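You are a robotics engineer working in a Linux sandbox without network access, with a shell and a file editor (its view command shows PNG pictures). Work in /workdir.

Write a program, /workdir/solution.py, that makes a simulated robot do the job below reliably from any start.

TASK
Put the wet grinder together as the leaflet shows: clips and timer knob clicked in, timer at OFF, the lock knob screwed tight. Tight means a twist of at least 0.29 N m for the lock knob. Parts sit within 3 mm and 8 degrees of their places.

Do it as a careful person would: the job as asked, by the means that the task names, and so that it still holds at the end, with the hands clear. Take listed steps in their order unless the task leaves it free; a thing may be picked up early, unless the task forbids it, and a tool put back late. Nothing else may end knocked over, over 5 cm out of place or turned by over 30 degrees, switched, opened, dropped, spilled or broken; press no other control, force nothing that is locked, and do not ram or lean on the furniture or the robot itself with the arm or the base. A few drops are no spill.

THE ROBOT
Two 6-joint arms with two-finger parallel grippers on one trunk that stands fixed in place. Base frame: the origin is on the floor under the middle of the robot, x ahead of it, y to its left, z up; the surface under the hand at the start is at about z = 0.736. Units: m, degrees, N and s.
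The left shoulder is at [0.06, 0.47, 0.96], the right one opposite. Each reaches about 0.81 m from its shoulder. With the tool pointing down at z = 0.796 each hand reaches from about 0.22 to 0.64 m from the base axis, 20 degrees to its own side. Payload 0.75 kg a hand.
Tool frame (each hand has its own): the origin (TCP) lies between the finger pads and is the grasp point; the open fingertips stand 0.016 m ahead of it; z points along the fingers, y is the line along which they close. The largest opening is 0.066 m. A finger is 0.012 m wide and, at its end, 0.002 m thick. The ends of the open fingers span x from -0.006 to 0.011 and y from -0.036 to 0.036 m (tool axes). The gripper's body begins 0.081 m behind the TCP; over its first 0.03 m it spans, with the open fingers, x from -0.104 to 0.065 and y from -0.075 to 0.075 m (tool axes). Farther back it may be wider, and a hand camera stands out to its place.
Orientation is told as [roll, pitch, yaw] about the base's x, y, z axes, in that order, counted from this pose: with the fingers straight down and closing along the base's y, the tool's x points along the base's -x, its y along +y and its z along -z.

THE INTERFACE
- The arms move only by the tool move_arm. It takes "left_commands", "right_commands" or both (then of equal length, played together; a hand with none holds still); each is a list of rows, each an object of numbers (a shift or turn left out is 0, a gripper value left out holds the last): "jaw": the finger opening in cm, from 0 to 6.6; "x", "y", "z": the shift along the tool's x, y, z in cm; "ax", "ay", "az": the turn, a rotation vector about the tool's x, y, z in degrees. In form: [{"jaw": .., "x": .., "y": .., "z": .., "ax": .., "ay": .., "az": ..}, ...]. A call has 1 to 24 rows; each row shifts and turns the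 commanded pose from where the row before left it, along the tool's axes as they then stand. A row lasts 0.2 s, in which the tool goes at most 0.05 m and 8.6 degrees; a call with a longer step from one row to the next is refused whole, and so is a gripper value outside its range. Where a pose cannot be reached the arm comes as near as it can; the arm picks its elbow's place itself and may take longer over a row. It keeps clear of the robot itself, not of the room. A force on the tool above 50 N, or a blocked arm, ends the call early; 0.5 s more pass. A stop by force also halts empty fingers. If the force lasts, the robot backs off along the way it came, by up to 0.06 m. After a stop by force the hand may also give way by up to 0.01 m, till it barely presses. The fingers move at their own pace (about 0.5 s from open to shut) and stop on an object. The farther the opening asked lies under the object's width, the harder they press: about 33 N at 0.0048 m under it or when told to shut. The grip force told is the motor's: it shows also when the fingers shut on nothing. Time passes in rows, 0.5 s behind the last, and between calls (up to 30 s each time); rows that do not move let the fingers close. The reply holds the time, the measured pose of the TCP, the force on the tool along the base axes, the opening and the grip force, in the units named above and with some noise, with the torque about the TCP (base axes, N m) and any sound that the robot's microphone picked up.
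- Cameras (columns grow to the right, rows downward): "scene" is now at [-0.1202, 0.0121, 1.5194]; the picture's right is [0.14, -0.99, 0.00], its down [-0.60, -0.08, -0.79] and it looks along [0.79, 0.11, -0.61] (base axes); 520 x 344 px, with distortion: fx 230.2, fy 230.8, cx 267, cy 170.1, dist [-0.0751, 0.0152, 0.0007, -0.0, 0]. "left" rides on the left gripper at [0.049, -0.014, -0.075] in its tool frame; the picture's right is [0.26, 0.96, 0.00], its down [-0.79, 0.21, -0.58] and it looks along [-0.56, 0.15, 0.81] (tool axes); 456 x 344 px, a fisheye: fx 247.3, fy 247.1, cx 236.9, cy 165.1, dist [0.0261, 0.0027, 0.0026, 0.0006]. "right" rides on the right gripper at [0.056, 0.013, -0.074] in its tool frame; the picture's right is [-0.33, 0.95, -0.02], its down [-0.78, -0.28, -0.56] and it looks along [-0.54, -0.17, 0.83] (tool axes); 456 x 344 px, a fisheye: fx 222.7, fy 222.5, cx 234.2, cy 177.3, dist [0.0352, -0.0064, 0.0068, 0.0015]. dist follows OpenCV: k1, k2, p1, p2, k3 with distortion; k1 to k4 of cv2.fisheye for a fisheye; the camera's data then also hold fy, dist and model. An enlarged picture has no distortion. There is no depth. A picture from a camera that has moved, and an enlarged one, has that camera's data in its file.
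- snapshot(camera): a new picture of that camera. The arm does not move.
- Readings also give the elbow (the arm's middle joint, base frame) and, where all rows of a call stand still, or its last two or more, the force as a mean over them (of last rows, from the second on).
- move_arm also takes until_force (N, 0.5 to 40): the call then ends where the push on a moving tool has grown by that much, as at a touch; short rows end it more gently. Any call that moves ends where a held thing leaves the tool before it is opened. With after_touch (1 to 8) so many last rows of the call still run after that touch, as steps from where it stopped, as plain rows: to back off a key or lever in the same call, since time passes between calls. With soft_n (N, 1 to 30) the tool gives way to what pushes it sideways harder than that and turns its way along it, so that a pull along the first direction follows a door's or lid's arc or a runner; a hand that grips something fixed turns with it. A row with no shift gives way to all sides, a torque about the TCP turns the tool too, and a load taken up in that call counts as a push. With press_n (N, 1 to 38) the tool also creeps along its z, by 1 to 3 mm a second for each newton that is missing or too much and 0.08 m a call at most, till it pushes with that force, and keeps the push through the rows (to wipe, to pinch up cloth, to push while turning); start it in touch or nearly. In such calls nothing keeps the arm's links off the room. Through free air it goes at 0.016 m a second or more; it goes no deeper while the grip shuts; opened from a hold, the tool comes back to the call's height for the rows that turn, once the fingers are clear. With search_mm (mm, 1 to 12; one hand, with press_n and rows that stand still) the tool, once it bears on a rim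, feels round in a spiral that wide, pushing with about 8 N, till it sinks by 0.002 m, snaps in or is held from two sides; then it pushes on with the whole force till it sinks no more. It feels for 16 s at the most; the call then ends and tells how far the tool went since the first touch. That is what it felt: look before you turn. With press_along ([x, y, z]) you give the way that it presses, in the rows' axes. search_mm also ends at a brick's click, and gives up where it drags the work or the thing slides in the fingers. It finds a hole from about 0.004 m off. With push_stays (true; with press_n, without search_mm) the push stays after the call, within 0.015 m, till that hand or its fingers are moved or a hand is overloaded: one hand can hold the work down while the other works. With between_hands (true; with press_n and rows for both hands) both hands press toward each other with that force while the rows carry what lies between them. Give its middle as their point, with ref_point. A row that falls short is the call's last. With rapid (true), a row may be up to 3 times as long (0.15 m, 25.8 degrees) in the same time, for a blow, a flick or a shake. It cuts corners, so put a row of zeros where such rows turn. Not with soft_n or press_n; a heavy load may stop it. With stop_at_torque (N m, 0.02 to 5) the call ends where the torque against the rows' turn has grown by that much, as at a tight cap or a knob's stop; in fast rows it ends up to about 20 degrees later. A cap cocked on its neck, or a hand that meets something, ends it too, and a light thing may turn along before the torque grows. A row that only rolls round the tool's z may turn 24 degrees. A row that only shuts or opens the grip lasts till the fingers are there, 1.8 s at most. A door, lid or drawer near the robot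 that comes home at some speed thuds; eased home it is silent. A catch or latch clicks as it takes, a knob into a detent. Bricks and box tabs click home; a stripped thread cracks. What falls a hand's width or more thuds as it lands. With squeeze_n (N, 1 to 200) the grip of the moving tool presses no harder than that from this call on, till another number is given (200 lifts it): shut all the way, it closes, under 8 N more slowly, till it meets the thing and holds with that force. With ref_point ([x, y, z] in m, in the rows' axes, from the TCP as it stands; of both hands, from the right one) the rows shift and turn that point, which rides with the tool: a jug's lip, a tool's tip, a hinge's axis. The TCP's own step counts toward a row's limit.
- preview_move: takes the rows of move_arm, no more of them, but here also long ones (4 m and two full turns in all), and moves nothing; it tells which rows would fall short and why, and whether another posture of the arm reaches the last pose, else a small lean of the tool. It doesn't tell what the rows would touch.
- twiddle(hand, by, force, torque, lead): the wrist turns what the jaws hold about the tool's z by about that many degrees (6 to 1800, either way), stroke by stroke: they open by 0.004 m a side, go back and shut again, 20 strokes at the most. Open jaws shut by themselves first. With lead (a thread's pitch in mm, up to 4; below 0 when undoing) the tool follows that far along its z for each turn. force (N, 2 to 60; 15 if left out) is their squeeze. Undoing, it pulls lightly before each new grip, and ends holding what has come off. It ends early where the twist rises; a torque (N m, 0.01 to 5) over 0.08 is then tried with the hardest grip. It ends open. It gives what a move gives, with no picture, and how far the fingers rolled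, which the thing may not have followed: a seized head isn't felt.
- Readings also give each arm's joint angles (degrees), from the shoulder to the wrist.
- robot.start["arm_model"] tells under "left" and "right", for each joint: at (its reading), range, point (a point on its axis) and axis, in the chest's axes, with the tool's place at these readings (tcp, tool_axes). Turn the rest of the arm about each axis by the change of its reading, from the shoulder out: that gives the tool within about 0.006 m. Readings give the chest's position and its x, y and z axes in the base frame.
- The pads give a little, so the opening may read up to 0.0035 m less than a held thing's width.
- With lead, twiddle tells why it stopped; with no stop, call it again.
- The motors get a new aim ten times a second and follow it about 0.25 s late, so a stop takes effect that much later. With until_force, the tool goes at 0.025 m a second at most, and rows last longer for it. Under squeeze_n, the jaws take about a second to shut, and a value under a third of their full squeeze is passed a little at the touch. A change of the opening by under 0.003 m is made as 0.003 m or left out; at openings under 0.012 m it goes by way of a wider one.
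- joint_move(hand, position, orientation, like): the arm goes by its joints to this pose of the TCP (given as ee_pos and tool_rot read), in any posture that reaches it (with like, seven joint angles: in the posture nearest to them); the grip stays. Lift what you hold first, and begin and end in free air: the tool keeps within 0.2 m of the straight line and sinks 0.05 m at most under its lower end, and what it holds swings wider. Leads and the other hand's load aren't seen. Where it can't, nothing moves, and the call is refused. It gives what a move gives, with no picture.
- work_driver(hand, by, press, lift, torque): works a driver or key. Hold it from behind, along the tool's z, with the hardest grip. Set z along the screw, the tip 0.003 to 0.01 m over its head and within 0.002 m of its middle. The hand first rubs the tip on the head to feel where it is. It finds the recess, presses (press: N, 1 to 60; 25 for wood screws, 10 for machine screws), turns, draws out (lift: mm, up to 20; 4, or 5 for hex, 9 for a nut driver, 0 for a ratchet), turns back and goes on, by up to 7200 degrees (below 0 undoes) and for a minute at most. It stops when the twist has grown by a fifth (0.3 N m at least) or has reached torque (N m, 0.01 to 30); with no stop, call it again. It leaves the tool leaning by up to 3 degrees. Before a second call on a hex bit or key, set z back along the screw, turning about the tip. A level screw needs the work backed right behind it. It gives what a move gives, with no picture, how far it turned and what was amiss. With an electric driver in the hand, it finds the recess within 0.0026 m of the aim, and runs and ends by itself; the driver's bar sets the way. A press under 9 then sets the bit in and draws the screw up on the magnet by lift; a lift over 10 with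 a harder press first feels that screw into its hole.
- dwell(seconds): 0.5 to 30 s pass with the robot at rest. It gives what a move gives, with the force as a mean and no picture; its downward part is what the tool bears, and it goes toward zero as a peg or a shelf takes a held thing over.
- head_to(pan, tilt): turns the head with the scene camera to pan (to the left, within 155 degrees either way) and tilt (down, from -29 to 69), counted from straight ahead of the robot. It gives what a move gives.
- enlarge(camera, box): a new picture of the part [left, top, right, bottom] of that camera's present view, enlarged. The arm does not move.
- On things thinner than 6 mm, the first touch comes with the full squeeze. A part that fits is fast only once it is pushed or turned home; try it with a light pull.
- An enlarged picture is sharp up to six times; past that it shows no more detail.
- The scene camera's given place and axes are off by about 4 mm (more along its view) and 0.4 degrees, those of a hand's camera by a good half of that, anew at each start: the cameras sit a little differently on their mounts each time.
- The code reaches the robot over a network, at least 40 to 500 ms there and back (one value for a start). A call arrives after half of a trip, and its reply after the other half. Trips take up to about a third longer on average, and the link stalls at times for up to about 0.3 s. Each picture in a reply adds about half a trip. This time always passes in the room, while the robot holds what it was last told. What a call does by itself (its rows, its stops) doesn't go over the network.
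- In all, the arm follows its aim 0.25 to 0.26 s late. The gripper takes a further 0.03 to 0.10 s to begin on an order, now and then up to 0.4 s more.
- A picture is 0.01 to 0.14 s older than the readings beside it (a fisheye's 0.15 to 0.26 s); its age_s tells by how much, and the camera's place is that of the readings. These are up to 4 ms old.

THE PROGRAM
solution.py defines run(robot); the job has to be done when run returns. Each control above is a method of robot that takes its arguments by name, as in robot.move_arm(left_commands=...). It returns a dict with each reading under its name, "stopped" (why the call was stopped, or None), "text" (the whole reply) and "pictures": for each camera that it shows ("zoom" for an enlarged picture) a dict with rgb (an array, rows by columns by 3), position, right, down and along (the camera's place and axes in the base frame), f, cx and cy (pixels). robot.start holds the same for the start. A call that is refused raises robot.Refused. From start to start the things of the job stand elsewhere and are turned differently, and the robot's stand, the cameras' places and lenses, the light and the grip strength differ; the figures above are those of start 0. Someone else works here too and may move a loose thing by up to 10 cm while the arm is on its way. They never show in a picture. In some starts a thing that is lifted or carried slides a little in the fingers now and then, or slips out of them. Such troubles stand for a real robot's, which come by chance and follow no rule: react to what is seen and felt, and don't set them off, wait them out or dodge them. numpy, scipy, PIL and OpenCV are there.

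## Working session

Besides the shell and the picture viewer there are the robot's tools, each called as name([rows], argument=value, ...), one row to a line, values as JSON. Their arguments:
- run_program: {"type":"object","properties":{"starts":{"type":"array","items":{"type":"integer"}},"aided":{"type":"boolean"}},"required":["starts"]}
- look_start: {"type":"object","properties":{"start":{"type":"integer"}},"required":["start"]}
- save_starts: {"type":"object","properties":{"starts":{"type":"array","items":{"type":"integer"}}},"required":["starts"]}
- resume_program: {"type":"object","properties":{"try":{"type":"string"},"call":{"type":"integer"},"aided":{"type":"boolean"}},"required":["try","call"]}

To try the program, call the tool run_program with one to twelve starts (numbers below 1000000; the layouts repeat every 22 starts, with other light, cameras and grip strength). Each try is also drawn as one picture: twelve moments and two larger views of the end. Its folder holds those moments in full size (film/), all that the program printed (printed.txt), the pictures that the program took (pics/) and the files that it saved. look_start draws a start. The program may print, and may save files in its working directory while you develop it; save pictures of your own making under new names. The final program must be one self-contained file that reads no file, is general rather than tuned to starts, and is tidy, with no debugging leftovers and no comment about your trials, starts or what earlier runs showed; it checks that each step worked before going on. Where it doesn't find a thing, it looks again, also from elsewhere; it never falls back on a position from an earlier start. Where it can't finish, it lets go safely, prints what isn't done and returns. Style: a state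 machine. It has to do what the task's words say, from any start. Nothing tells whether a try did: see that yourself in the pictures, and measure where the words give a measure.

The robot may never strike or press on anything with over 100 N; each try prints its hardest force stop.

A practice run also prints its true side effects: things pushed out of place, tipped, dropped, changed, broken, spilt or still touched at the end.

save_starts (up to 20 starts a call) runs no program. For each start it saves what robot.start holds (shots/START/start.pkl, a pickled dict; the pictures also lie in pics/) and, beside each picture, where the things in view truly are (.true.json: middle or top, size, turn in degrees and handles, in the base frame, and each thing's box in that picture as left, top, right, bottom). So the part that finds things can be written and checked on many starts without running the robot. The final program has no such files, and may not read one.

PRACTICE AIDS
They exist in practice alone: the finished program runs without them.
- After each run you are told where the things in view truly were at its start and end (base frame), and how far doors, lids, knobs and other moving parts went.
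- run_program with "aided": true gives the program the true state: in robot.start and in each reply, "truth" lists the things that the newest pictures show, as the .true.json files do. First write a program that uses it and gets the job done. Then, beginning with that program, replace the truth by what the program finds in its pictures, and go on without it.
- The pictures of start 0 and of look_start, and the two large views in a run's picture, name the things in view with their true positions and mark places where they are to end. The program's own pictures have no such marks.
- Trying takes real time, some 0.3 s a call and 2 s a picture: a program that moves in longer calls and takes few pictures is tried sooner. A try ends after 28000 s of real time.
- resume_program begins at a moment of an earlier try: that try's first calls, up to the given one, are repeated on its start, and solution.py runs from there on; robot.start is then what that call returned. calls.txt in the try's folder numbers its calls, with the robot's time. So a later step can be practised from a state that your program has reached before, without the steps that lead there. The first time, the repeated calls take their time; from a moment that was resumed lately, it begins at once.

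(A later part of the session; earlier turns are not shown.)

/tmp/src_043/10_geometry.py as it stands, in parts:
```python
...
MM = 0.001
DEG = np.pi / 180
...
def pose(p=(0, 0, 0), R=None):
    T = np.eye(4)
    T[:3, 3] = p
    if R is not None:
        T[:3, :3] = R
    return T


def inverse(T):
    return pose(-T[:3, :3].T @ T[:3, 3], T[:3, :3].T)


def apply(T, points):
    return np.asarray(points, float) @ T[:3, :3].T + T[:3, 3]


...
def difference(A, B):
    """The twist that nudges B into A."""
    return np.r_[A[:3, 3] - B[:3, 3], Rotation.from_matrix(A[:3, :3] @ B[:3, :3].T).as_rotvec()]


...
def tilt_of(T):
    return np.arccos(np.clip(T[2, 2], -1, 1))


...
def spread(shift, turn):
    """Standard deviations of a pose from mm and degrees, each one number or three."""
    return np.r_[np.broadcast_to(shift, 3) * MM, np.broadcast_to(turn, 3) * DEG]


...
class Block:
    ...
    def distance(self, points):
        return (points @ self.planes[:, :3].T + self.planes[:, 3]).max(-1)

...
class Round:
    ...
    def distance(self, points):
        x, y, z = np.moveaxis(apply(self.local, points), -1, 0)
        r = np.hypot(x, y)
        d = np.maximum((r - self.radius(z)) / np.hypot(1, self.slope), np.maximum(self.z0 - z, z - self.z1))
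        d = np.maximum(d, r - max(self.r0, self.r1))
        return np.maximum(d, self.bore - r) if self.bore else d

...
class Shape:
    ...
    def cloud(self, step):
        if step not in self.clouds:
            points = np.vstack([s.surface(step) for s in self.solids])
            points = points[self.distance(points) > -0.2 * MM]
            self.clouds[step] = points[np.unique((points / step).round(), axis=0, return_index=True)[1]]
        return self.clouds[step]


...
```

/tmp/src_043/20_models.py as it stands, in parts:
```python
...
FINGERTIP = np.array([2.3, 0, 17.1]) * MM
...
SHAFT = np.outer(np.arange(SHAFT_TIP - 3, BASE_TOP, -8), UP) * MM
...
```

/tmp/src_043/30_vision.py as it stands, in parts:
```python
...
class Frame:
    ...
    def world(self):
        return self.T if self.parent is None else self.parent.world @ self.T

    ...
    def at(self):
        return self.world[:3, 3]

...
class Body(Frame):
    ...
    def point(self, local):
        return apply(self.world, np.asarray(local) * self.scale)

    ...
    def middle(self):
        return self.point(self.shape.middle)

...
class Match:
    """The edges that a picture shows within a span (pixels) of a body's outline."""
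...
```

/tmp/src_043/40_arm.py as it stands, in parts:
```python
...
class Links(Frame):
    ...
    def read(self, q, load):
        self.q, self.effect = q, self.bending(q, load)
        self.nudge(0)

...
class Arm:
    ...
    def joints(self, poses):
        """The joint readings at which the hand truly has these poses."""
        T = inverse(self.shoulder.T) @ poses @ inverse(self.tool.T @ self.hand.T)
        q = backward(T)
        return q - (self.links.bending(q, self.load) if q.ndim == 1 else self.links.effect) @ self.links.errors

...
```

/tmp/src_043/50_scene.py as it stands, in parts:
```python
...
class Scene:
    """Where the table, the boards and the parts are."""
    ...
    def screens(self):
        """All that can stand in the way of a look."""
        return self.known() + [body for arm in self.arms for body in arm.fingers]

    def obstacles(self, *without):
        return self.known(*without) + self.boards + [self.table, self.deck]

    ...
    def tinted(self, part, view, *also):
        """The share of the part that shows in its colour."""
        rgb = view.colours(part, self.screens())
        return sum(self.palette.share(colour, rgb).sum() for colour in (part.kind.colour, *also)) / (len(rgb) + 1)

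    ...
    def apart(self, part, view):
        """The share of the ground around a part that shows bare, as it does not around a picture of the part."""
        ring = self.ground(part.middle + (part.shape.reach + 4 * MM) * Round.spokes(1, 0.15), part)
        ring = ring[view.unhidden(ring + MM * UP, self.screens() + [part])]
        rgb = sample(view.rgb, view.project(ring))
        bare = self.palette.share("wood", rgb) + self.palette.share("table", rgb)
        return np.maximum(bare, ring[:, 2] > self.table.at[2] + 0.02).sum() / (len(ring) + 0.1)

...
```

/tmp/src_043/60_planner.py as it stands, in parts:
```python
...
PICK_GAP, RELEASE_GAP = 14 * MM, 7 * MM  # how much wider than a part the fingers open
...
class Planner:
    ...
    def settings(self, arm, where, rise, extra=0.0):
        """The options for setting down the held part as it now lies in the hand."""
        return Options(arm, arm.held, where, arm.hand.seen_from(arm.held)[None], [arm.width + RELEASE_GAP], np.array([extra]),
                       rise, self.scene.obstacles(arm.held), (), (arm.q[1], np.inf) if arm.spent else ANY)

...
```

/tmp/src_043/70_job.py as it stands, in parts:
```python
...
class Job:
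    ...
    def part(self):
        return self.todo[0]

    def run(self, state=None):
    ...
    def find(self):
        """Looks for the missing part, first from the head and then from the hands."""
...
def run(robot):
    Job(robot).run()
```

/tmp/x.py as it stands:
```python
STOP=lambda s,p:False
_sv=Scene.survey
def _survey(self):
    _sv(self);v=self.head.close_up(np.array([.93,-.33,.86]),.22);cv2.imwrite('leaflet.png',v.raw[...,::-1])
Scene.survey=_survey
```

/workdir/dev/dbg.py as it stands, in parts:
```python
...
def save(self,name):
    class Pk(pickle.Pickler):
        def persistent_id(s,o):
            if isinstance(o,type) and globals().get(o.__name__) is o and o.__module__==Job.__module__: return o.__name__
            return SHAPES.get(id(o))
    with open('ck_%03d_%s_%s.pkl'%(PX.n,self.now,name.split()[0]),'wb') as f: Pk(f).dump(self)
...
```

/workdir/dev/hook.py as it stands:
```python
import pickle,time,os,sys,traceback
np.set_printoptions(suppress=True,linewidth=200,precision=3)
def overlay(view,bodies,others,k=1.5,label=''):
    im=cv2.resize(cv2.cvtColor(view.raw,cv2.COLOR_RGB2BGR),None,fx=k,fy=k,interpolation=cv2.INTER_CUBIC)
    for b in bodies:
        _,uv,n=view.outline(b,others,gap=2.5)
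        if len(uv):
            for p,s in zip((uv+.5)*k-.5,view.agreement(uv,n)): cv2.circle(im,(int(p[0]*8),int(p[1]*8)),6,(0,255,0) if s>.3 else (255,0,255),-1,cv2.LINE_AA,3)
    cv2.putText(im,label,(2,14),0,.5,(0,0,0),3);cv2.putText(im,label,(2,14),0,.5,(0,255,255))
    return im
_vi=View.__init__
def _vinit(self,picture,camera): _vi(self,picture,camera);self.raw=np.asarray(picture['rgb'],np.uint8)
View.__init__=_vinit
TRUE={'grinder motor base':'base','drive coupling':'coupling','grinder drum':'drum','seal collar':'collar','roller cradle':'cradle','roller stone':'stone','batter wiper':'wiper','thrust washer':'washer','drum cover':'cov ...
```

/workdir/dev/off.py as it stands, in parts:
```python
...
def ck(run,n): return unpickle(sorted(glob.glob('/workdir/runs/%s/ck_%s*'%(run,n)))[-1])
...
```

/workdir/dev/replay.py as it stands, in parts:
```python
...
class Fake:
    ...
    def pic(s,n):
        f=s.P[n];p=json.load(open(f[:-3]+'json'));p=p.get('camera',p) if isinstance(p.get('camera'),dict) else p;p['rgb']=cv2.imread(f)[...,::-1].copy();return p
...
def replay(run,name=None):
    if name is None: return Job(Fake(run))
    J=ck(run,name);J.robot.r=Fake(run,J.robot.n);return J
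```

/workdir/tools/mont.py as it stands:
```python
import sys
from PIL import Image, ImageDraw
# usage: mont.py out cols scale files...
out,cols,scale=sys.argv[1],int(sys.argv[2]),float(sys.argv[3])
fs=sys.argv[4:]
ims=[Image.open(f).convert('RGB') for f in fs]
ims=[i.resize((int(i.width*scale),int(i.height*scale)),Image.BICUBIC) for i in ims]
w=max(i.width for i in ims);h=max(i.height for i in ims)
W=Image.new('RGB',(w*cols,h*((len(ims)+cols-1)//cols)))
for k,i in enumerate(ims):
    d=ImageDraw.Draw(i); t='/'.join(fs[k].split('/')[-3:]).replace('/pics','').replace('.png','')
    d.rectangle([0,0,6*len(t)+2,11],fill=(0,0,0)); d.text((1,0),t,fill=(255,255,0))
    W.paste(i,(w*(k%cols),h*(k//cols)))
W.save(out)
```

```bash
cd /workdir && echo 'STOP=lambda s,p:False' > /tmp/x.py; grep -n "clip" runs/043_start3/log.txt | head -1; awk '/== choose clip/{f=1} f' runs/043_start3/log.txt | awk '/SKIP/{print;exit} {print}' | grep -v "width\|press " | cut -c1-170 | head -120
```

```text
33:58 105s   look 10 base:0.77/369 crad:0.35/273 clip:0.40/19 clip:0.37/13 wipe:0.23/19  base[1.8, 3.2, -0.4]
261 535s == choose clip cpu 68
261 535s plan clip right 19.4 19.9 True 0.0
261 535s == pick clip cpu 78
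263 551s   look 3 clip:0.76/96  clip[2.6, 2.0, 0.3]
264 553s at grip [0.102, -0.399, 0.185]
266 556s == carry clip cpu 79
266 556s == set_aside clip cpu 79
269 564s   look 3 base:0.93/90 clip:0.75/96  base[1.1, 2.7, 0.6] clip[2.2, 2.1, -0.8]
270 564s   look 3 base:0.96/93 clip:0.81/192  base[1.0, 2.8, 0.6] clip[2.4, 2.1, -0.5]
275 572s   look 5 base:0.95/113 crad:0.84/29 clip:0.73/96  base[0.9, 3.0, 0.5] clip[2.0, 2.3, 0.5]
275 572s == choose clip cpu 79
275 572s plan clip left 11.5 58.1 False 0.0
275 572s == pick clip cpu 87
280 593s   look 6 base:0.71/177 clip:0.74/78 clip:0.18/12  base[1.2, 3.0, 0.6] clip[2.0, 2.2, 0.4]
284 600s at grip [-0.1, -0.6, 1.3]
286 603s == carry clip cpu 87
286 603s == put_back clip cpu 87
286 603s == set_aside clip cpu 87
288 607s   look 3 base:0.81/136 clip:0.69/71  base[1.9, 2.8, 0.8] clip[0.9, 1.5, 2.4]
289 607s   look 3 base:0.76/132 clip:0.75/140  base[1.8, 2.8, 0.8] clip[0.9, 1.5, 2.1]
294 615s   look 3 base:0.84/139 clip:0.75/78  base[2.1, 2.6, 0.8] clip[1.2, 2.2, 0.6]
294 615s == choose clip cpu 88
294 615s plan clip left 12.2 58.3 False 0.0
294 615s == pick clip cpu 95
296 624s   look 3 base:0.84/147 clip:0.75/77  base[2.2, 2.7, 0.8] clip[1.9, 2.7, 0.5]
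297 627s at grip [0.548, 0.536, 0.818]
299 630s == carry clip cpu 95
301 639s == align clip cpu 96
302 639s   look 8 base:0.62/125 crad:0.58/426 clip:0.78/69  base[1.1, 3.1, 0.7] clip[0.8, 2.2, 0.3]
303 639s   look 5 base:0.94/82 crad:0.48/311 clip:0.80/137  base[1.1, 3.1, 0.7] clip[1.2, 2.3, 0.8]
303 639s align [-1.6, -0.0, -29.7, -0.9, -0.6, -0.2] [-0.3, 0.3, -1.5, 0.5, 2.6, -0.0]
305 643s   look 8 base:0.60/109 crad:0.59/537 clip:0.75/71  base[1.1, 3.2, 0.7] clip[0.6, 2.2, 1.9]
306 643s   look 5 base:0.93/33 crad:0.45/166 clip:0.80/143  base[1.1, 3.3, 0.7] clip[0.7, 2.3, 2.7]
306 643s align [-0.9, -1.1, -3.5, -0.7, 0.3, -0.1] [0.6, 0.4, -3.1, 0.8, 2.7, 0.4]
309 648s == insert clip cpu 97
310 650s insert 0 [0.0, -0.9, 0.5] [5.1, -9.4, 11.1]
310 650s == release clip cpu 97
314 655s   look 8 base:0.59/116 crad:0.56/626 ston:0.21/225 clip:0.72/63  base[0.9, 3.1, 0.7] clip[-0.1, 2.2, 0.1]
314 655s seated clip True [0.5, 0.3, 0.5, -0.1, 0.3, -2.3]
314 655s == choose clip cpu 98
314 655s == click clip cpu 98
314 655s == turn_cradle clip cpu 98
314 655s stroke left 75.0 75.0 9.7
316 661s   look 9 base:0.35/72 crad:0.76/722 ston:0.32/200 clip:0.73/43 time:0.23/13  base[1.1, 2.9, 0.6] clip[0.3, 1.7, 1.1]
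317 664s at grip [0.168, 0.595, -0.617]
322 672s   look 8 base:0.46/73 crad:0.73/741 clip:0.74/43  base[1.7, 3.5, 0.6] clip[1.7, 2.4, 1.1]
322 672s turned 2.2
322 672s == choose clip cpu 99
322 672s == click clip cpu 99
326 682s SOUND ['heard: snap']
330 686s   look 9 base:0.72/212 crad:0.67/512 clip:0.61/99 wipe:0.39/31  base[1.1, 2.9, 0.6] clip[1.4, 3.0, 2.1]
330 686s clicked True True [-1.1, 0.0, 1.2, 0.0, 0.9, -0.6]
330 686s == tick_off clip cpu 100
330 686s == choose clip cpu 100
330 686s plan clip right 36.4 7.8 False 0.0
330 686s == pick clip cpu 102
334 700s   look 3 base:0.90/42 clip:0.09/90  base[1.2, 3.5, 0.6] clip[-1.2, 22.1, 7.2]
334 700s   look 3 base:0.90/42 clip:0.32/63  base[1.2, 3.5, 0.6] clip[8.7, 9.4, 3.8]
334 700s TROUBLE the clip is not where it was
334 700s == recover clip cpu 103
338 708s   look 6 base:0.76/177 crad:0.50/288 ston:0.33/100  base[1.2, 2.5, 0.6]
338 708s == choose clip cpu 104
338 708s == find clip cpu 104
339 708s   look 6 base:0.75/177 crad:0.49/287  base[1.2, 2.4, 0.6]
344 708s == choose clip cpu 106
344 708s == examine clip cpu 112
346 724s   look 6 base:0.90/80 drum:0.31/57 clip:0.58/56  base[1.3, 2.6, 0.6] clip[2.1, 2.0, -0.1]
346 724s   look 6 base:0.90/80 drum:0.32/54 clip:0.60/56  base[1.3, 2.6, 0.6] clip[6.0, 1.0, -3.3]
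348 729s   look 7 base:0.58/141 clip:0.58/55 wash:0.38/64  base[1.2, 2.5, 0.8] clip[1.8, 3.1, 0.3]
348 729s   look 7 base:0.57/141 clip:0.60/55  base[1.2, 2.5, 0.8] clip[3.5, 7.1, -2.3]
348 729s TROUBLE no good hold brings the clip to its place
348 729s == recover clip cpu 113
352 736s   look 6 base:0.75/177 crad:0.49/287  base[1.2, 2.4, 0.8]
352 736s == choose clip cpu 114
352 736s plan clip right 85.4 19.9 True 0.0
352 736s == pick clip cpu 120
354 747s   look 3 clip:0.69/104  clip[1.5, 4.6, -0.1]
356 751s at grip [0.3, -1.0, 0.6]
358 754s == carry clip cpu 120
358 754s == set_aside clip cpu 120
361 764s   look 4 base:0.94/102 crad:0.37/3 clip:0.77/95  base[1.4, 2.4, 0.6] clip[1.7, 2.6, -0.3]
362 764s   look 3 base:0.97/106 clip:0.83/192  base[1.4, 2.4, 0.6] clip[2.0, 2.6, -0.2]
367 772s   look 6 base:0.95/120 crad:0.75/116 clip:0.73/96  base[1.5, 2.2, 0.6] clip[2.4, 2.2, 0.8]
367 772s == choose clip cpu 121
367 772s plan clip left 20.5 20.1 True 0.0
367 772s == pick clip cpu 126
372 791s   look 5 base:0.80/210 crad:0.27/19 clip:0.76/109  base[1.9, 2.4, 0.4] clip[2.1, 2.2, 0.4]
373 794s at grip [-0.4, 0.3, 1.2]
375 797s == carry clip cpu 127
375 797s == set_aside clip cpu 127
377 802s   look 5 base:0.83/149 clip:0.70/85 lock:0.38/17  base[1.6, 2.4, 0.4] clip[2.3, 2.6, 0.4]
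378 802s   look 3 base:0.68/173 clip:0.58/173  base[1.7, 2.4, 0.4] clip[2.5, 2.4, 0.3]
383 810s   look 5 base:0.83/169 clip:0.77/109 wash:0.38/20 lock:0.15/11  base[1.3, 2.5, 0.3] clip[1.3, 2.1, 0.4]
383 810s == choose clip cpu 128
383 810s plan clip left 12.3 78.0 False -75.0
383 810s == turn_cradle clip cpu 133
383 810s stroke left -75.0 -75.0 9.6
385 821s   look 8 base:0.40/70 crad:0.69/733  base[1.3, 2.7, 0.3]
388 826s at grip [-0.6, 0.0, -2.1]
393 834s   look 9 base:0.39/73 crad:0.77/641 time:0.02/9  base[1.6, 2.4, 0.3]
393 834s turned -71.3
393 834s == choose clip cpu 134
393 834s plan clip left 9.9 78.0 False 0.0
393 834s == pick clip cpu 139
395 846s   look 3 base:0.74/193 clip:0.74/62  base[1.8, 2.0, 0.6] clip[1.6, 1.0, -0.6]
397 849s at grip [-0.2, -0.4, 1.1]
399 852s == carry clip cpu 139
401 860s == align clip cpu 140
402 860s   look 8 base:0.75/241 crad:0.68/451 clip:0.76/82  base[1.9, 2.5, 0.6] clip[2.9, 2.3, -0.5]
403 860s   look 6 crad:0.69/1164 ston:0.15/19 clip:0.77/164  clip[3.0, 2.3, -0.3]
403 860s == put_back clip cpu 141
403 860s == set_aside clip cpu 142
406 872s   look 4 base:0.64/165 clip:0.73/83  base[2.0, 2.1, 0.6] clip[1.2, 4.4, 0.7]
407 872s   look 4 base:0.63/144 clip:0.78/164  base[1.9, 2.1, 0.6] clip[1.5, 4.5, 0.8]
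412 880s   look 3 base:0.70/265 clip:0.66/63  base[3.0, 2.5, 0.6] clip[2.3, 5.1, -0.2]
412 880s == choose clip cpu 143
412 880s plan clip left 46.1 10.7 True 0.0
412 880s == pick clip cpu 148
414 890s   look 4 base:0.83/212 crad:0.46/14 clip:0.80/87  base[2.6, 2.4, 0.6] clip[3.0, 2.3, -0.4]
417 895s at grip [0.439, -0.209, 0.374]
```

```bash
cd /workdir && awk '/^417 /{f=1} f' runs/043_start3/log.txt | awk '/SKIP/{print;exit} {print}' | grep -v "width\|press \|look" | cut -c1-150 | head -70; python tools/mont.py /tmp/m.jpg 3 0.7 runs/043_start3/v{334,346,354,378,395,402,403,412,414}.jpg
```

```text
417 895s at grip [0.439, -0.209, 0.374]
419 898s == carry clip cpu 149
419 898s == set_aside clip cpu 149
427 909s == choose clip cpu 150
427 909s plan clip left 8.5 78.1 False 0.0
427 909s == pick clip cpu 151
431 919s at grip [0.897, -0.159, 0.761]
433 922s == carry clip cpu 151
435 930s == align clip cpu 152
437 930s align [2.6, -0.2, -31.4, 0.0, 3.1, 0.2] [-0.6, -0.3, -0.9, 0.4, -0.2, 0.1]
440 934s == put_back clip cpu 154
440 934s == set_aside clip cpu 154
449 952s == choose clip cpu 156
449 952s plan clip left 57.1 10.8 True 0.0
449 952s == pick clip cpu 161
453 966s at grip [1.0, 0.0, 0.8]
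455 970s == carry clip cpu 161
455 970s == set_aside clip cpu 161
463 980s == choose clip cpu 162
463 980s plan clip left 7.4 78.1 False 0.0
463 980s == pick clip cpu 163
467 990s at grip [0.7, -0.3, 1.0]
469 993s == carry clip cpu 163
471 1001s == align clip cpu 164
473 1001s == put_back clip cpu 165
473 1001s == set_aside clip cpu 165
484 1022s == choose clip cpu 167
484 1022s plan clip left 6.7 77.8 False 0.0
484 1022s == pick clip cpu 168
488 1030s at grip [-0.062, 0.028, 0.37]
490 1033s == carry clip cpu 169
492 1040s == align clip cpu 169
494 1040s align [2.5, 0.5, -32.8, -1.0, 4.1, 0.6] [0.6, -0.3, -0.3, -1.0, -1.0, 0.1]
497 1045s == put_back clip cpu 172
497 1045s == set_aside clip cpu 172
506 1063s == choose clip cpu 174
506 1063s == finish clip cpu 174
506 1063s SKIP clip
```

View /tmp/m.jpg

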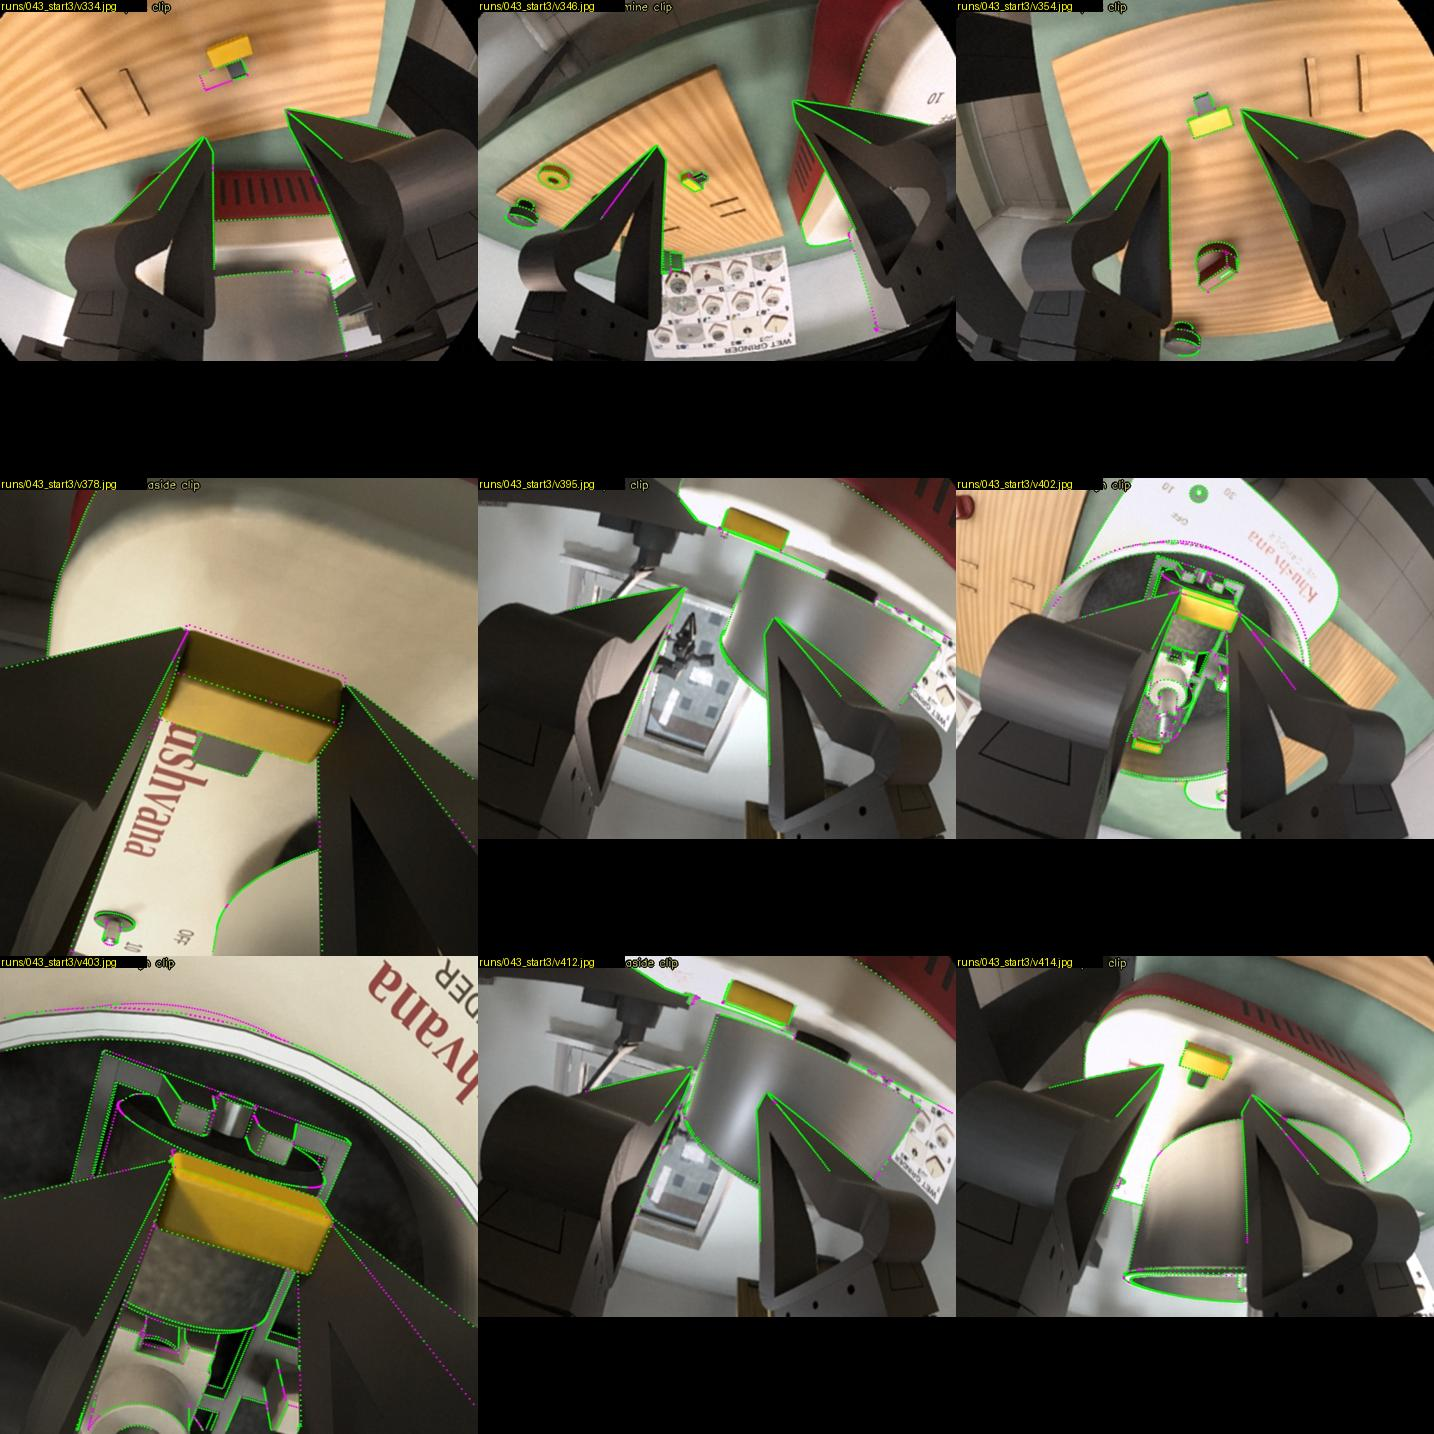

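```bash
cd /workdir && cat dev/off.py; ls runs/043_start3 | grep "ck_\(286\|403\|440\|473\|497\)"; cat > /tmp/a.py <<'E'
exec(open('dev/off.py').read())
for n in ('286_put_back','403_put_back','440_put_back','473_put_back','497_put_back'):
    J=ck('043_start3',n);arm=J.arm;part=J.part
    o=J.planner.settings(arm,part.seat.world,0)
    print(n,o.cost,[ (arm.joints(T)/DEG).round(0) for T in o.poses[0]], difference(arm.grip.T,pose(FINGERTIP))/spread(1,1))
    for T in o.poses[0]:
        pts,need=arm.cloud(arm.width+RELEASE_GAP)
        w=apply(T,pts);r=[]
        for b in J.scene.obstacles(part):
            d=b.distance(w,.01)/np.minimum(need,.005);k=d.argmin()
            if d[k]<1.5:r.append((b.name,d[k].round(2),(pts[k]/MM).round(0).tolist()))
        print('   tilt',round(180-tilt_of(T)/DEG,1),'lean in part',(inverse(part.seat.world)@T)[:3,2].round(2),r,(arm.palm.shape.distance(apply(inverse(T),J.scene.base.point(SHAFT))).min()/MM).round(1))
E
python /tmp/a.py
```

```text
import glob
for f in sorted(glob.glob('/workdir/src/*.py'))+['/workdir/dev/hook.py','/workdir/dev/dbg.py']: exec(compile(open(f).read(),f,'exec'))
def note(*w): print(*w)
def ck(run,n): return unpickle(sorted(glob.glob('/workdir/runs/%s/ck_%s*'%(run,n)))[-1])
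import json
from PIL import Image
def fview(f,camera):
    d=json.load(open(f[:-3]+'json'));d['rgb']=np.array(Image.open(f).convert('RGB'));return View(d,camera)
ck_286_carry_clip.pkl
ck_286_put_back_clip.pkl
ck_286_set_aside_clip.pkl
ck_403_put_back_clip.pkl
ck_403_set_aside_clip.pkl
ck_440_put_back_clip.pkl
ck_440_set_aside_clip.pkl
ck_473_put_back_clip.pkl
ck_473_set_aside_clip.pkl
ck_497_put_back_clip.pkl
ck_497_set_aside_clip.pkl
286_put_back [[0.266   inf]] [array([-51.,  43.,  59.,  28.,  64., 112.]), array([-34.,  69.,  11., -27., 122., -50.])] [0. 0. 0. 0. 0. 0.]
   tilt 32.1 lean in part [ 0.53  0.   -0.85] [('stone', np.float64(-0.35), [-3.0, -15.0, 17.0])] 15.9
   tilt 31.8 lean in part [-0.53  0.   -0.85] [('drum', np.float64(-0.44), [-1.0, 26.0, -3.0])] 74.7
403_put_back [[0.211 0.195]] [array([-49.,  46.,  48., -12.,  93., -58.]), array([-58.,  34.,  70.,   9.,  72., 110.])] [-0.973 -0.157 -1.143  0.746 -0.122 -0.072]
   tilt 11.6 lean in part [ 0.21 -0.01 -0.98] [('stone', np.float64(-0.59), [-3.0, -15.0, 17.0])] 30.2
   tilt 12.3 lean in part [-0.21  0.01 -0.98] [('drum', np.float64(-0.4), [-10.0, -18.0, -3.0])] 42.5
440_put_back [[0.305 0.188]] [array([-49.,  47.,  46., -13.,  95., -58.]), array([-59.,  34.,  71.,  10.,  70., 108.])] [-0.491 -0.466 -1.351  0.908 -1.287  0.541]
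   tilt 13.1 lean in part [ 0.23 -0.02 -0.97] [('stone', np.float64(-0.71), [-3.0, -15.0, 17.0])] 28.9
   tilt 13.8 lean in part [-0.23  0.02 -0.97] [('drum', np.float64(-0.43), [-8.0, -24.0, 1.0])] 44.9
473_put_back [[0.215 0.194]] [array([-49.,  46.,  48., -12.,  93., -58.]), array([-59.,  34.,  70.,   9.,  72., 109.])] [-0.889 -0.166 -0.914  0.803 -0.115 -0.028]
   tilt 11.7 lean in part [ 0.21 -0.01 -0.98] [('stone', np.float64(-0.41), [-3.0, -15.0, 17.0])] 30.6
   tilt 12.4 lean in part [-0.21  0.01 -0.98] [('drum', np.float64(-0.38), [-10.0, -18.0, -3.0])] 43.1
497_put_back [[0.178 0.184]] [array([-48.,  46.,  49., -15.,  92., -58.]), array([-60.,  35.,  69.,  11.,  73., 107.])] [ 0.819 -0.555 -0.856 -0.927 -1.941  0.647]
   tilt 13.6 lean in part [ 0.24  0.02 -0.97] [('stone', np.float64(-0.49), [-3.0, -15.0, 17.0])] 29.1
   tilt 14.3 lean in part [-0.24 -0.02 -0.97] [('drum', np.float64(-0.4), [-8.0, -18.0, 1.0])] 46.2
```

```bash
cd /workdir && awk '/== choose sleeve/{f=1} f' runs/043_start7/log.txt | awk '/SKIP/{print;exit} {print}' | grep -v "width\|press " | cut -c1-150 | head -70; grep -c . runs/043_start7/log.txt; grep "slee" runs/043_start7/log.txt | head -8 | cut -c1-150
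```

```text
277 478s == choose sleeve cpu 67
277 478s == find sleeve cpu 67
281 487s   look 9 base:0.83/172 crad:0.56/224 wipe:0.24/36  base[-1.3, 1.1, -2.7]
286 493s   look 10 base:0.73/188 crad:0.78/183 clip:0.40/12  base[-1.1, 1.3, -2.7]
291 497s   look 13 base:0.74/148 crad:0.49/100 wipe:0.40/45  base[-1.4, 1.4, -2.5]
296 503s   look 1  
301 508s   look 4 base:0.61/103 crad:0.12/19  base[-1.5, 1.5, -2.7]
303 508s == choose sleeve cpu 74
303 508s plan sleeve right 2.7 41.0 False 0.0
303 508s == pick sleeve cpu 76
307 519s   look 1 slee:0.14/110  slee[128.6, -809.6, -2.2]
307 519s   look 1 slee:0.22/118  slee[128.6, -809.6, -2.2]
307 519s TROUBLE the sleeve is not where it was
307 519s == recover sleeve cpu 76
311 525s   look 9 base:0.83/172 crad:0.56/224 wipe:0.26/36  base[-1.5, 1.2, -2.7]
311 525s == choose sleeve cpu 77
311 525s == find sleeve cpu 77
312 525s   look 9 base:0.84/172 crad:0.57/225 wipe:0.28/36  base[-1.5, 1.3, -2.6]
317 532s   look 1  
318 532s == choose sleeve cpu 80
318 532s plan sleeve right 1.1 34.9 False 0.0
318 532s == pick sleeve cpu 81
320 537s   look 1 slee:0.10/110  slee[176.8, -632.9, -2.9]
320 537s   look 1 slee:0.16/110  slee[176.8, -632.9, -2.9]
320 537s TROUBLE the sleeve is not where it was
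320 537s == recover sleeve cpu 81
324 543s   look 9 base:0.83/172 crad:0.57/225 wipe:0.26/36  base[-1.5, 1.3, -2.6]
324 543s == choose sleeve cpu 82
324 543s == find sleeve cpu 82
325 543s   look 9 base:0.83/172 crad:0.57/225 wipe:0.28/36  base[-1.5, 1.3, -2.5]
330 550s   look 1  
334 556s   look 2  
336 556s == choose sleeve cpu 86
336 556s plan sleeve right 1.9 45.0 False 0.0
336 556s == pick sleeve cpu 87
338 562s   look 4 slee:0.37/79  slee[-133.6, -810.3, -1.7]
338 562s   look 4 slee:0.54/78  slee[-131.0, -810.5, -0.4]
338 562s TROUBLE the sleeve lies another way
338 562s == recover sleeve cpu 88
342 569s   look 9 base:0.83/172 crad:0.58/225 wipe:0.27/36  base[-1.6, 1.1, -2.4]
342 569s == choose sleeve cpu 89
342 569s plan sleeve right 3.3 44.3 False 0.0
342 569s == pick sleeve cpu 90
344 575s   look 6 base:0.72/95 slee:0.38/77  base[-1.4, 1.1, -2.5] slee[-132.7, -809.8, 0.6]
344 575s   look 6 base:0.72/95 slee:0.49/92  base[-1.4, 1.1, -2.5] slee[-137.0, -811.1, 4.2]
345 578s at grip [0.447, 0.57, 0.781]
346 578s TROUBLE the fingers did not get hold of the sleeve
346 578s == recover sleeve cpu 91
350 585s   look 9 base:0.84/172 crad:0.57/225 wipe:0.37/31  base[-1.5, 1.1, -2.5]
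350 585s == choose sleeve cpu 92
350 585s == find sleeve cpu 92
351 585s   look 9 base:0.84/172 crad:0.57/225 wipe:0.38/32  base[-1.5, 1.1, -2.4]
357 592s   look 1  
362 601s   look 9 base:0.69/191 crad:0.76/181 clip:0.28/13  base[-1.5, 1.2, -2.4]
365 601s == choose sleeve cpu 96
365 601s == examine sleeve cpu 97
369 613s   look 1 slee:0.04/55  slee[269.5, -682.6, -11.8]
369 613s   look 1 slee:0.06/55  slee[269.5, -682.6, -11.8]
369 613s TROUBLE no good hold brings the sleeve to its place
369 613s == recover sleeve cpu 97
373 619s   look 9 base:0.83/172 crad:0.56/225 wipe:0.36/32  base[-1.5, 1.0, -2.4]
373 619s == choose sleeve cpu 98
373 619s == finish sleeve cpu 98
373 619s SKIP sleeve
490
277 478s == choose sleeve cpu 67
277 478s == find sleeve cpu 67
303 508s == choose sleeve cpu 74
303 508s plan sleeve right 2.7 41.0 False 0.0
303 508s == pick sleeve cpu 76
307 519s   look 1 slee:0.14/110  slee[128.6, -809.6, -2.2]
307 519s   look 1 slee:0.22/118  slee[128.6, -809.6, -2.2]
307 519s TROUBLE the sleeve is not where it was
```

```bash
cd /workdir && ls runs/043_start7/pics | awk -F_ '$1>=280 && $1<=336' | tr '\n' ' '; cd runs/043_start7; python ../../tools/mont.py /tmp/m.jpg 4 0.75 pics/{282,283,286,291,296,301,302,303,317,318,334,336}_*.png
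```

```text
284_right.json 284_right.png 286_right.json 286_right.png 295_right.json 295_right.png 298_right.json 298_right.png 304_right.json 304_right.png 306_right.json 306_right.png 316_right.json 316_right.png 320_zoom.json 320_zoom.png 321_zoom.json 321_zoom.png 322_zoom.json 322_zoom.png 323_zoom.json 323_zoom.png 325_left.json 325_left.png 326_zoom.json 326_zoom.png 327_zoom.json 327_zoom.png 328_zoom.json 328_zoom.png 330_left.json 330_left.png 331_zoom.json 331_zoom.png 332_zoom.json 332_zoom.png 333_zoom.json 333_zoom.png 336_left.json 336_left.png Traceback (most recent call last):
  File "/workdir/runs/043_start7/../../tools/mont.py", line 6, in <module>
    ims=[Image.open(f).convert('RGB') for f in fs]
         ~~~~~~~~~~^^^
    fp = builtins.open(filename, "rb")
FileNotFoundError: [Errno 2] No such file or directory: 'pics/282_*.png'
```

View /tmp/m.jpg

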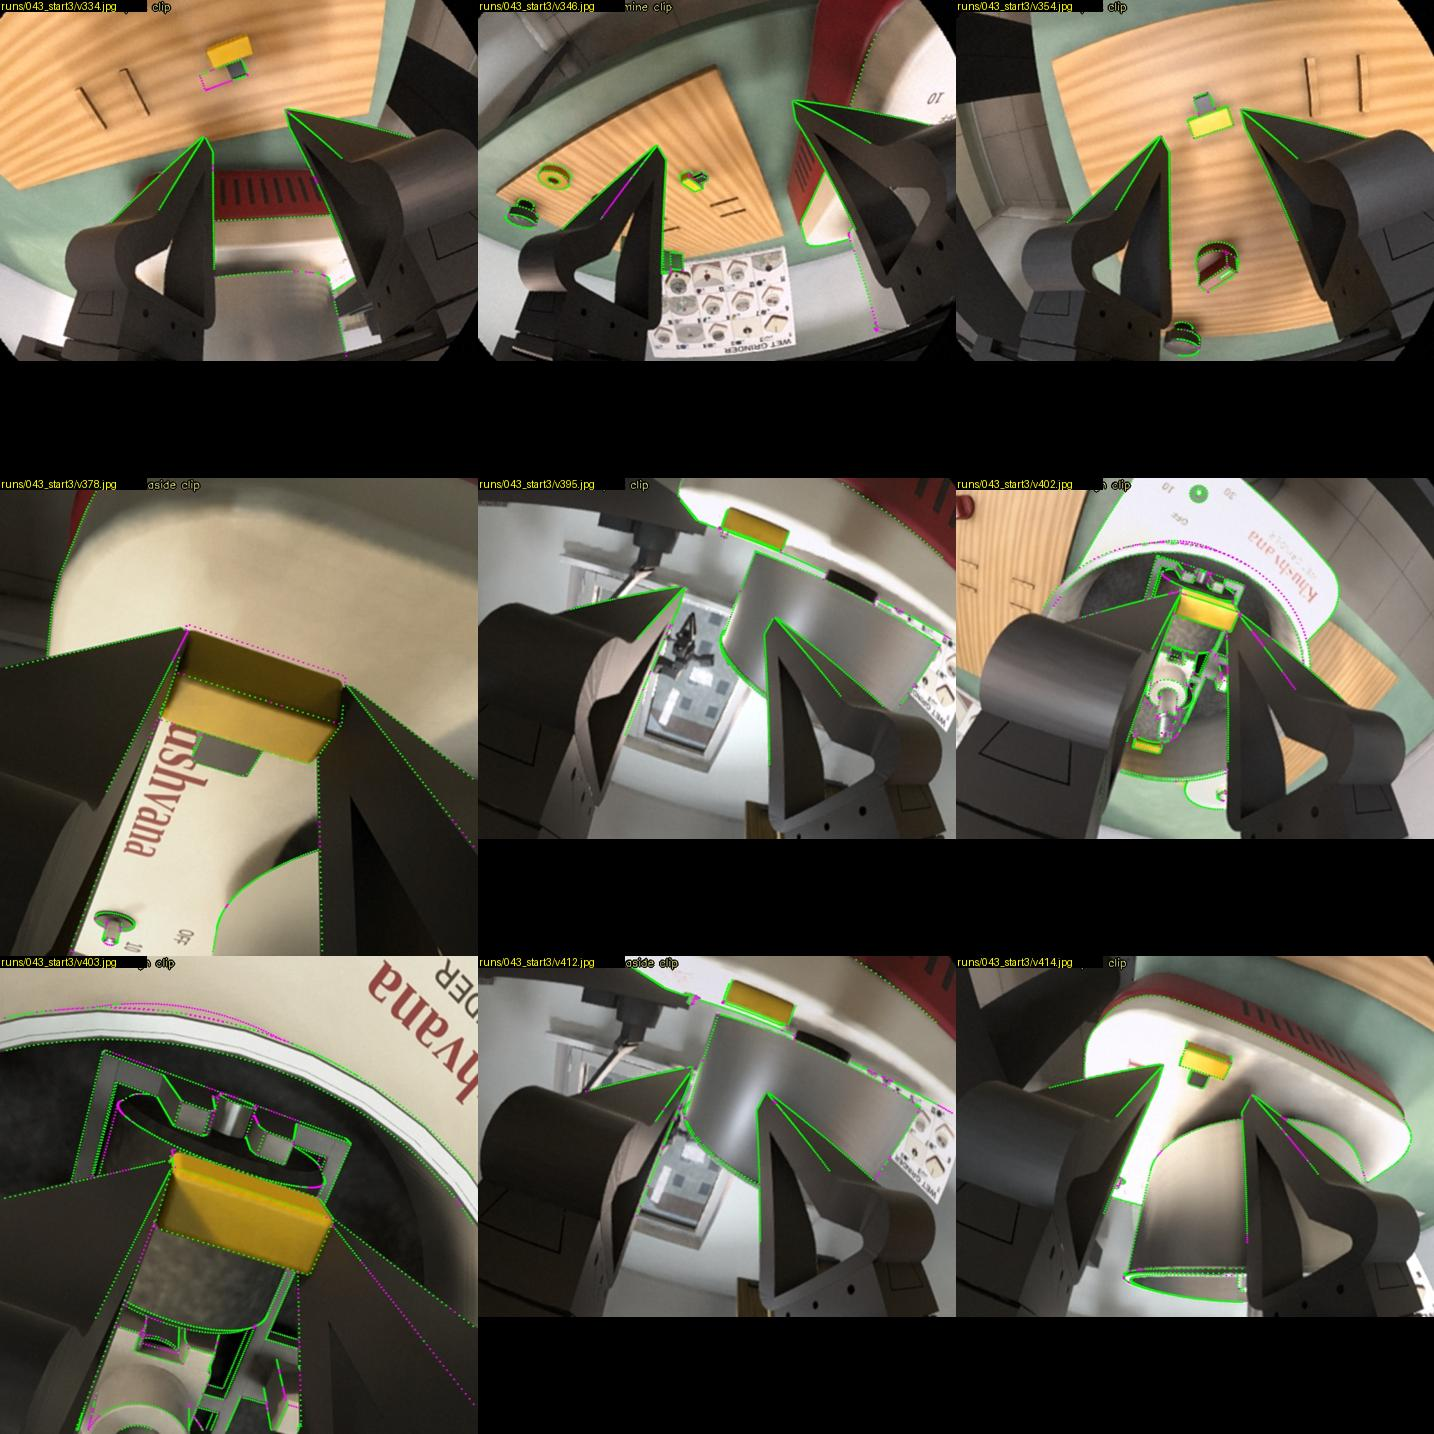

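```bash
cd /workdir && cat dev/replay.py; cat > tools/pm.py <<'E'
# montage of the pictures of calls: pm.py RUN cols scale call..
import sys,subprocess
exec(open('/workdir/dev/replay.py').read())
F=Fake(sys.argv[1]);out=[]
for n in sys.argv[4:]:
    p=F.pic(int(n));p=list(p.values())[0] if 'rgb' not in p else p
    Image.fromarray(np.uint8(p['rgb'])).save('/tmp/%s.png'%n);out.append('/tmp/%s.png'%n)
subprocess.run(['python','/workdir/tools/mont.py','/tmp/m.jpg',sys.argv[2],sys.argv[3]]+out)
E
python tools/pm.py 043_start7 4 0.6 282 283 286 291 296 301 302 303 317 318 334 336
```

```text
# replays a run's recorded replies offline: J=replay('038_start7') or replay(run,'ckname')
exec(open('/workdir/dev/off.py').read())
import json
class Fake:
    class Refused(Exception): pass
    def __init__(s,run,after=0):
        d='/workdir/runs/'+run;L=pickle.load(open(d+'/calls.pkl','rb'))
        s.start=pickle.load(open(d+'/start.pkl' if os.path.exists(d+'/start.pkl') else '/workdir/shots/%s/start.pkl'%run.split('start')[1],'rb'))
        P=[f for f in sorted(glob.glob(d+'/pics/*.png'),key=lambda f:int(f.split('/')[-1].split('_')[0])) if '/000_' not in f]
        N=[n for n,k,_,_ in L if k in('snapshot','enlarge')];s.P=dict(zip(N,P[-len(N):]));s.L=[l for l in L if l[0]>after]
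    def pic(s,n):
        f=s.P[n];p=json.load(open(f[:-3]+'json'));p=p.get('camera',p) if isinstance(p.get('camera'),dict) else p;p['rgb']=cv2.imread(f)[...,::-1].copy();return p
    def __getattr__(s,k):
        def f(**kw):
            n,kk,_,r=s.L.pop(0);assert k==kk,(n,k,kk);s.n=n
            if n in s.P: r['pictures']={'zoom' if k=='enlarge' else kw['camera']:s.pic(n)}
            return r
        return f
Belief.observe=_ob;Job.step=lambda self,state:state()
def replay(run,name=None):
    if name is None: return Job(Fake(run))
    J=ck(run,name);J.robot.r=Fake(run,J.robot.n);return J
```

View /tmp/m.jpg

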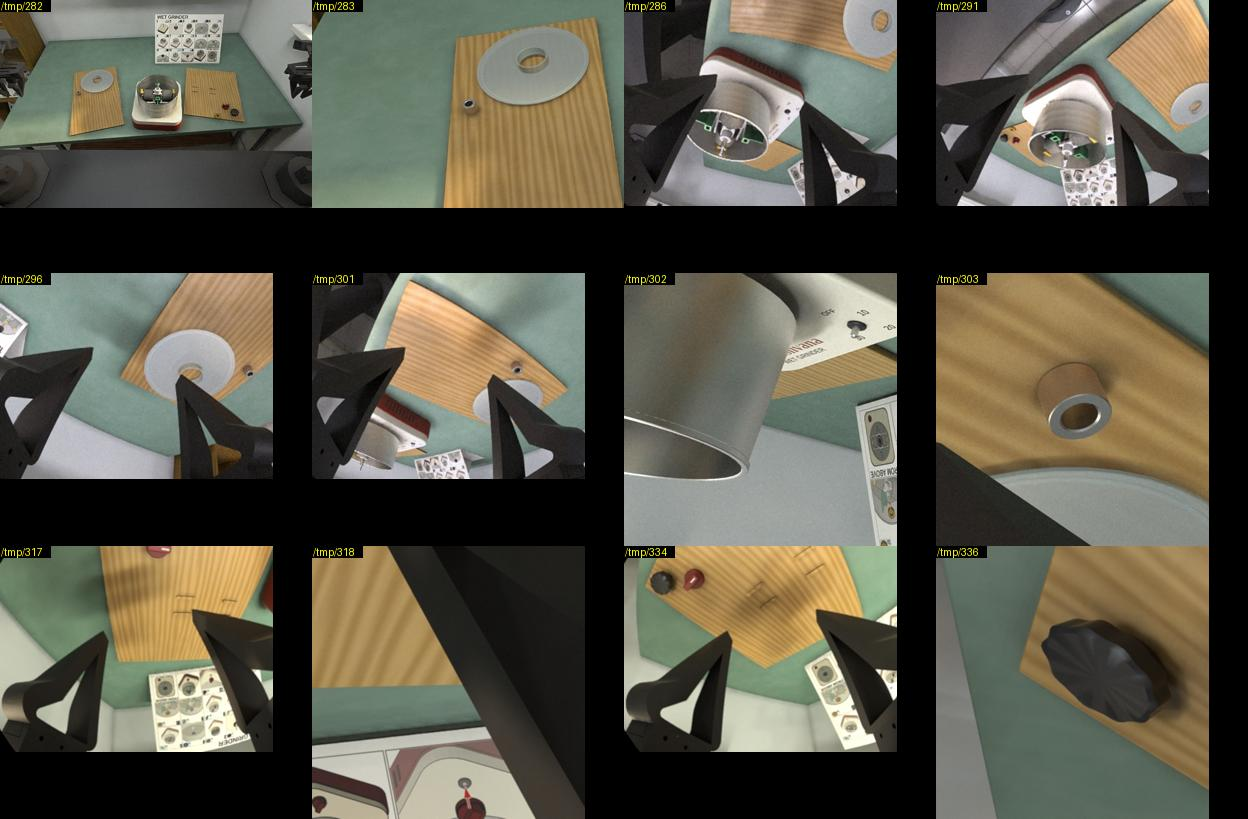

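```bash
cd /workdir && cat > /tmp/a.py <<'E'
exec(open('dev/replay.py').read())
J=replay('043_start7','277_find')
_t=Scene.try_pose
def tp(s,part,view,T):
    r=_t(s,part,view,T);m=Match(view,part,s.screens(),1)
    if r>.2 or abs(part.at[1]-.416)<.02:print(J.robot.r.n,'%.2f'%r,'edge %.2f/%d'%(m.score,m.count),'tint %.2f +wood %.2f apart %.2f'%(s.tinted(part,view),s.tinted(part,view,'wood'),s.apart(part,view)),part.middle.round(3),part.world[2,2].round(1))
    return r
Scene.try_pose=tp
J.find()
E
python /tmp/a.py | head -50
```

```text
283 0.43 edge 0.69/56 tint 0.26 +wood 0.98 apart 0.98 [0.532 0.416 0.753] 1.0
283 0.41 edge 0.61/56 tint 0.28 +wood 0.97 apart 0.98 [0.546 0.426 0.754] 0.0
283 0.33 edge 0.40/35 tint 0.39 +wood 0.97 apart 0.98 [0.53  0.415 0.754] 0.0
283 0.07 edge 0.25/43 tint 0.61 +wood 0.92 apart 0.12 [0.683 0.397 0.761] 1.0
284 0.43 edge 0.69/56 tint 0.26 +wood 0.98 apart 0.98 [0.532 0.416 0.753] 1.0
284 0.43 edge 0.69/56 tint 0.26 +wood 0.98 apart 0.98 [0.532 0.416 0.753] 1.0
288 0.29 edge 0.40/64 tint 0.31 +wood 0.31 apart 0.94 [ 0.799 -0.268  0.744] 0.0
288 0.22 edge 0.31/111 tint 0.29 +wood 0.34 apart 0.90 [ 0.807 -0.28   0.743] 1.0
288 0.26 edge 0.26/111 tint 0.87 +wood 0.87 apart 0.66 [ 0.888 -0.001  0.744] -0.0
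288 0.23 edge 0.24/111 tint 0.87 +wood 0.87 apart 0.69 [ 0.891 -0.001  0.744] 0.0
288 0.24 edge 0.26/111 tint 0.81 +wood 0.81 apart 0.71 [0.878 0.001 0.744] -0.0
288 0.22 edge 0.22/111 tint 0.88 +wood 0.88 apart 0.67 [ 0.895 -0.001  0.744] -0.0
289 0.29 edge 0.40/64 tint 0.31 +wood 0.31 apart 0.94 [ 0.799 -0.268  0.744] 0.0
289 0.29 edge 0.40/64 tint 0.31 +wood 0.31 apart 0.94 [ 0.799 -0.268  0.744] 0.0
297 0.37 edge 0.70/221 tint 0.22 +wood 0.95 apart 0.97 [0.53  0.416 0.753] 1.0
297 0.19 edge 0.34/220 tint 0.22 +wood 0.36 apart 0.96 [0.53  0.436 0.754] 0.0
297 0.14 edge 0.26/128 tint 0.23 +wood 0.95 apart 0.97 [0.53  0.415 0.754] -0.0
299 0.00 edge 0.05/206 tint 0.00 +wood 0.94 apart 0.83 [0.566 0.425 0.754] -0.0
299 0.00 edge 0.03/205 tint 0.01 +wood 0.95 apart 0.84 [0.567 0.426 0.753] 1.0
299 0.37 edge 0.70/221 tint 0.21 +wood 0.95 apart 0.97 [0.53  0.416 0.753] 1.0
299 0.33 edge 0.68/221 tint 0.20 +wood 0.95 apart 0.97 [0.53  0.417 0.753] 1.0
302 0.46 edge 0.66/35 tint 0.53 +wood 0.91 apart 0.92 [ 0.66  -0.399  0.754] -0.0
303 0.40 edge 0.73/220 tint 0.22 +wood 0.95 apart 0.96 [0.53  0.418 0.753] 1.0
303 0.30 edge 0.44/221 tint 0.27 +wood 0.90 apart 0.87 [0.546 0.414 0.754] 0.0
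303 0.29 edge 0.44/221 tint 0.26 +wood 0.91 apart 0.89 [0.545 0.415 0.754] -0.0
303 0.64 edge 0.68/16 tint 0.54 +wood 0.86 apart 0.92 [ 0.658 -0.394  0.754] -0.0
303 0.51 edge 0.70/33 tint 0.56 +wood 0.97 apart 0.92 [ 0.657 -0.392  0.754] -0.0
303 0.58 edge 0.65/35 tint 0.55 +wood 0.94 apart 0.92 [ 0.658 -0.395  0.754] -0.0
303 0.49 edge 0.60/16 tint 0.54 +wood 0.86 apart 0.92 [ 0.658 -0.394  0.754] -0.0
```

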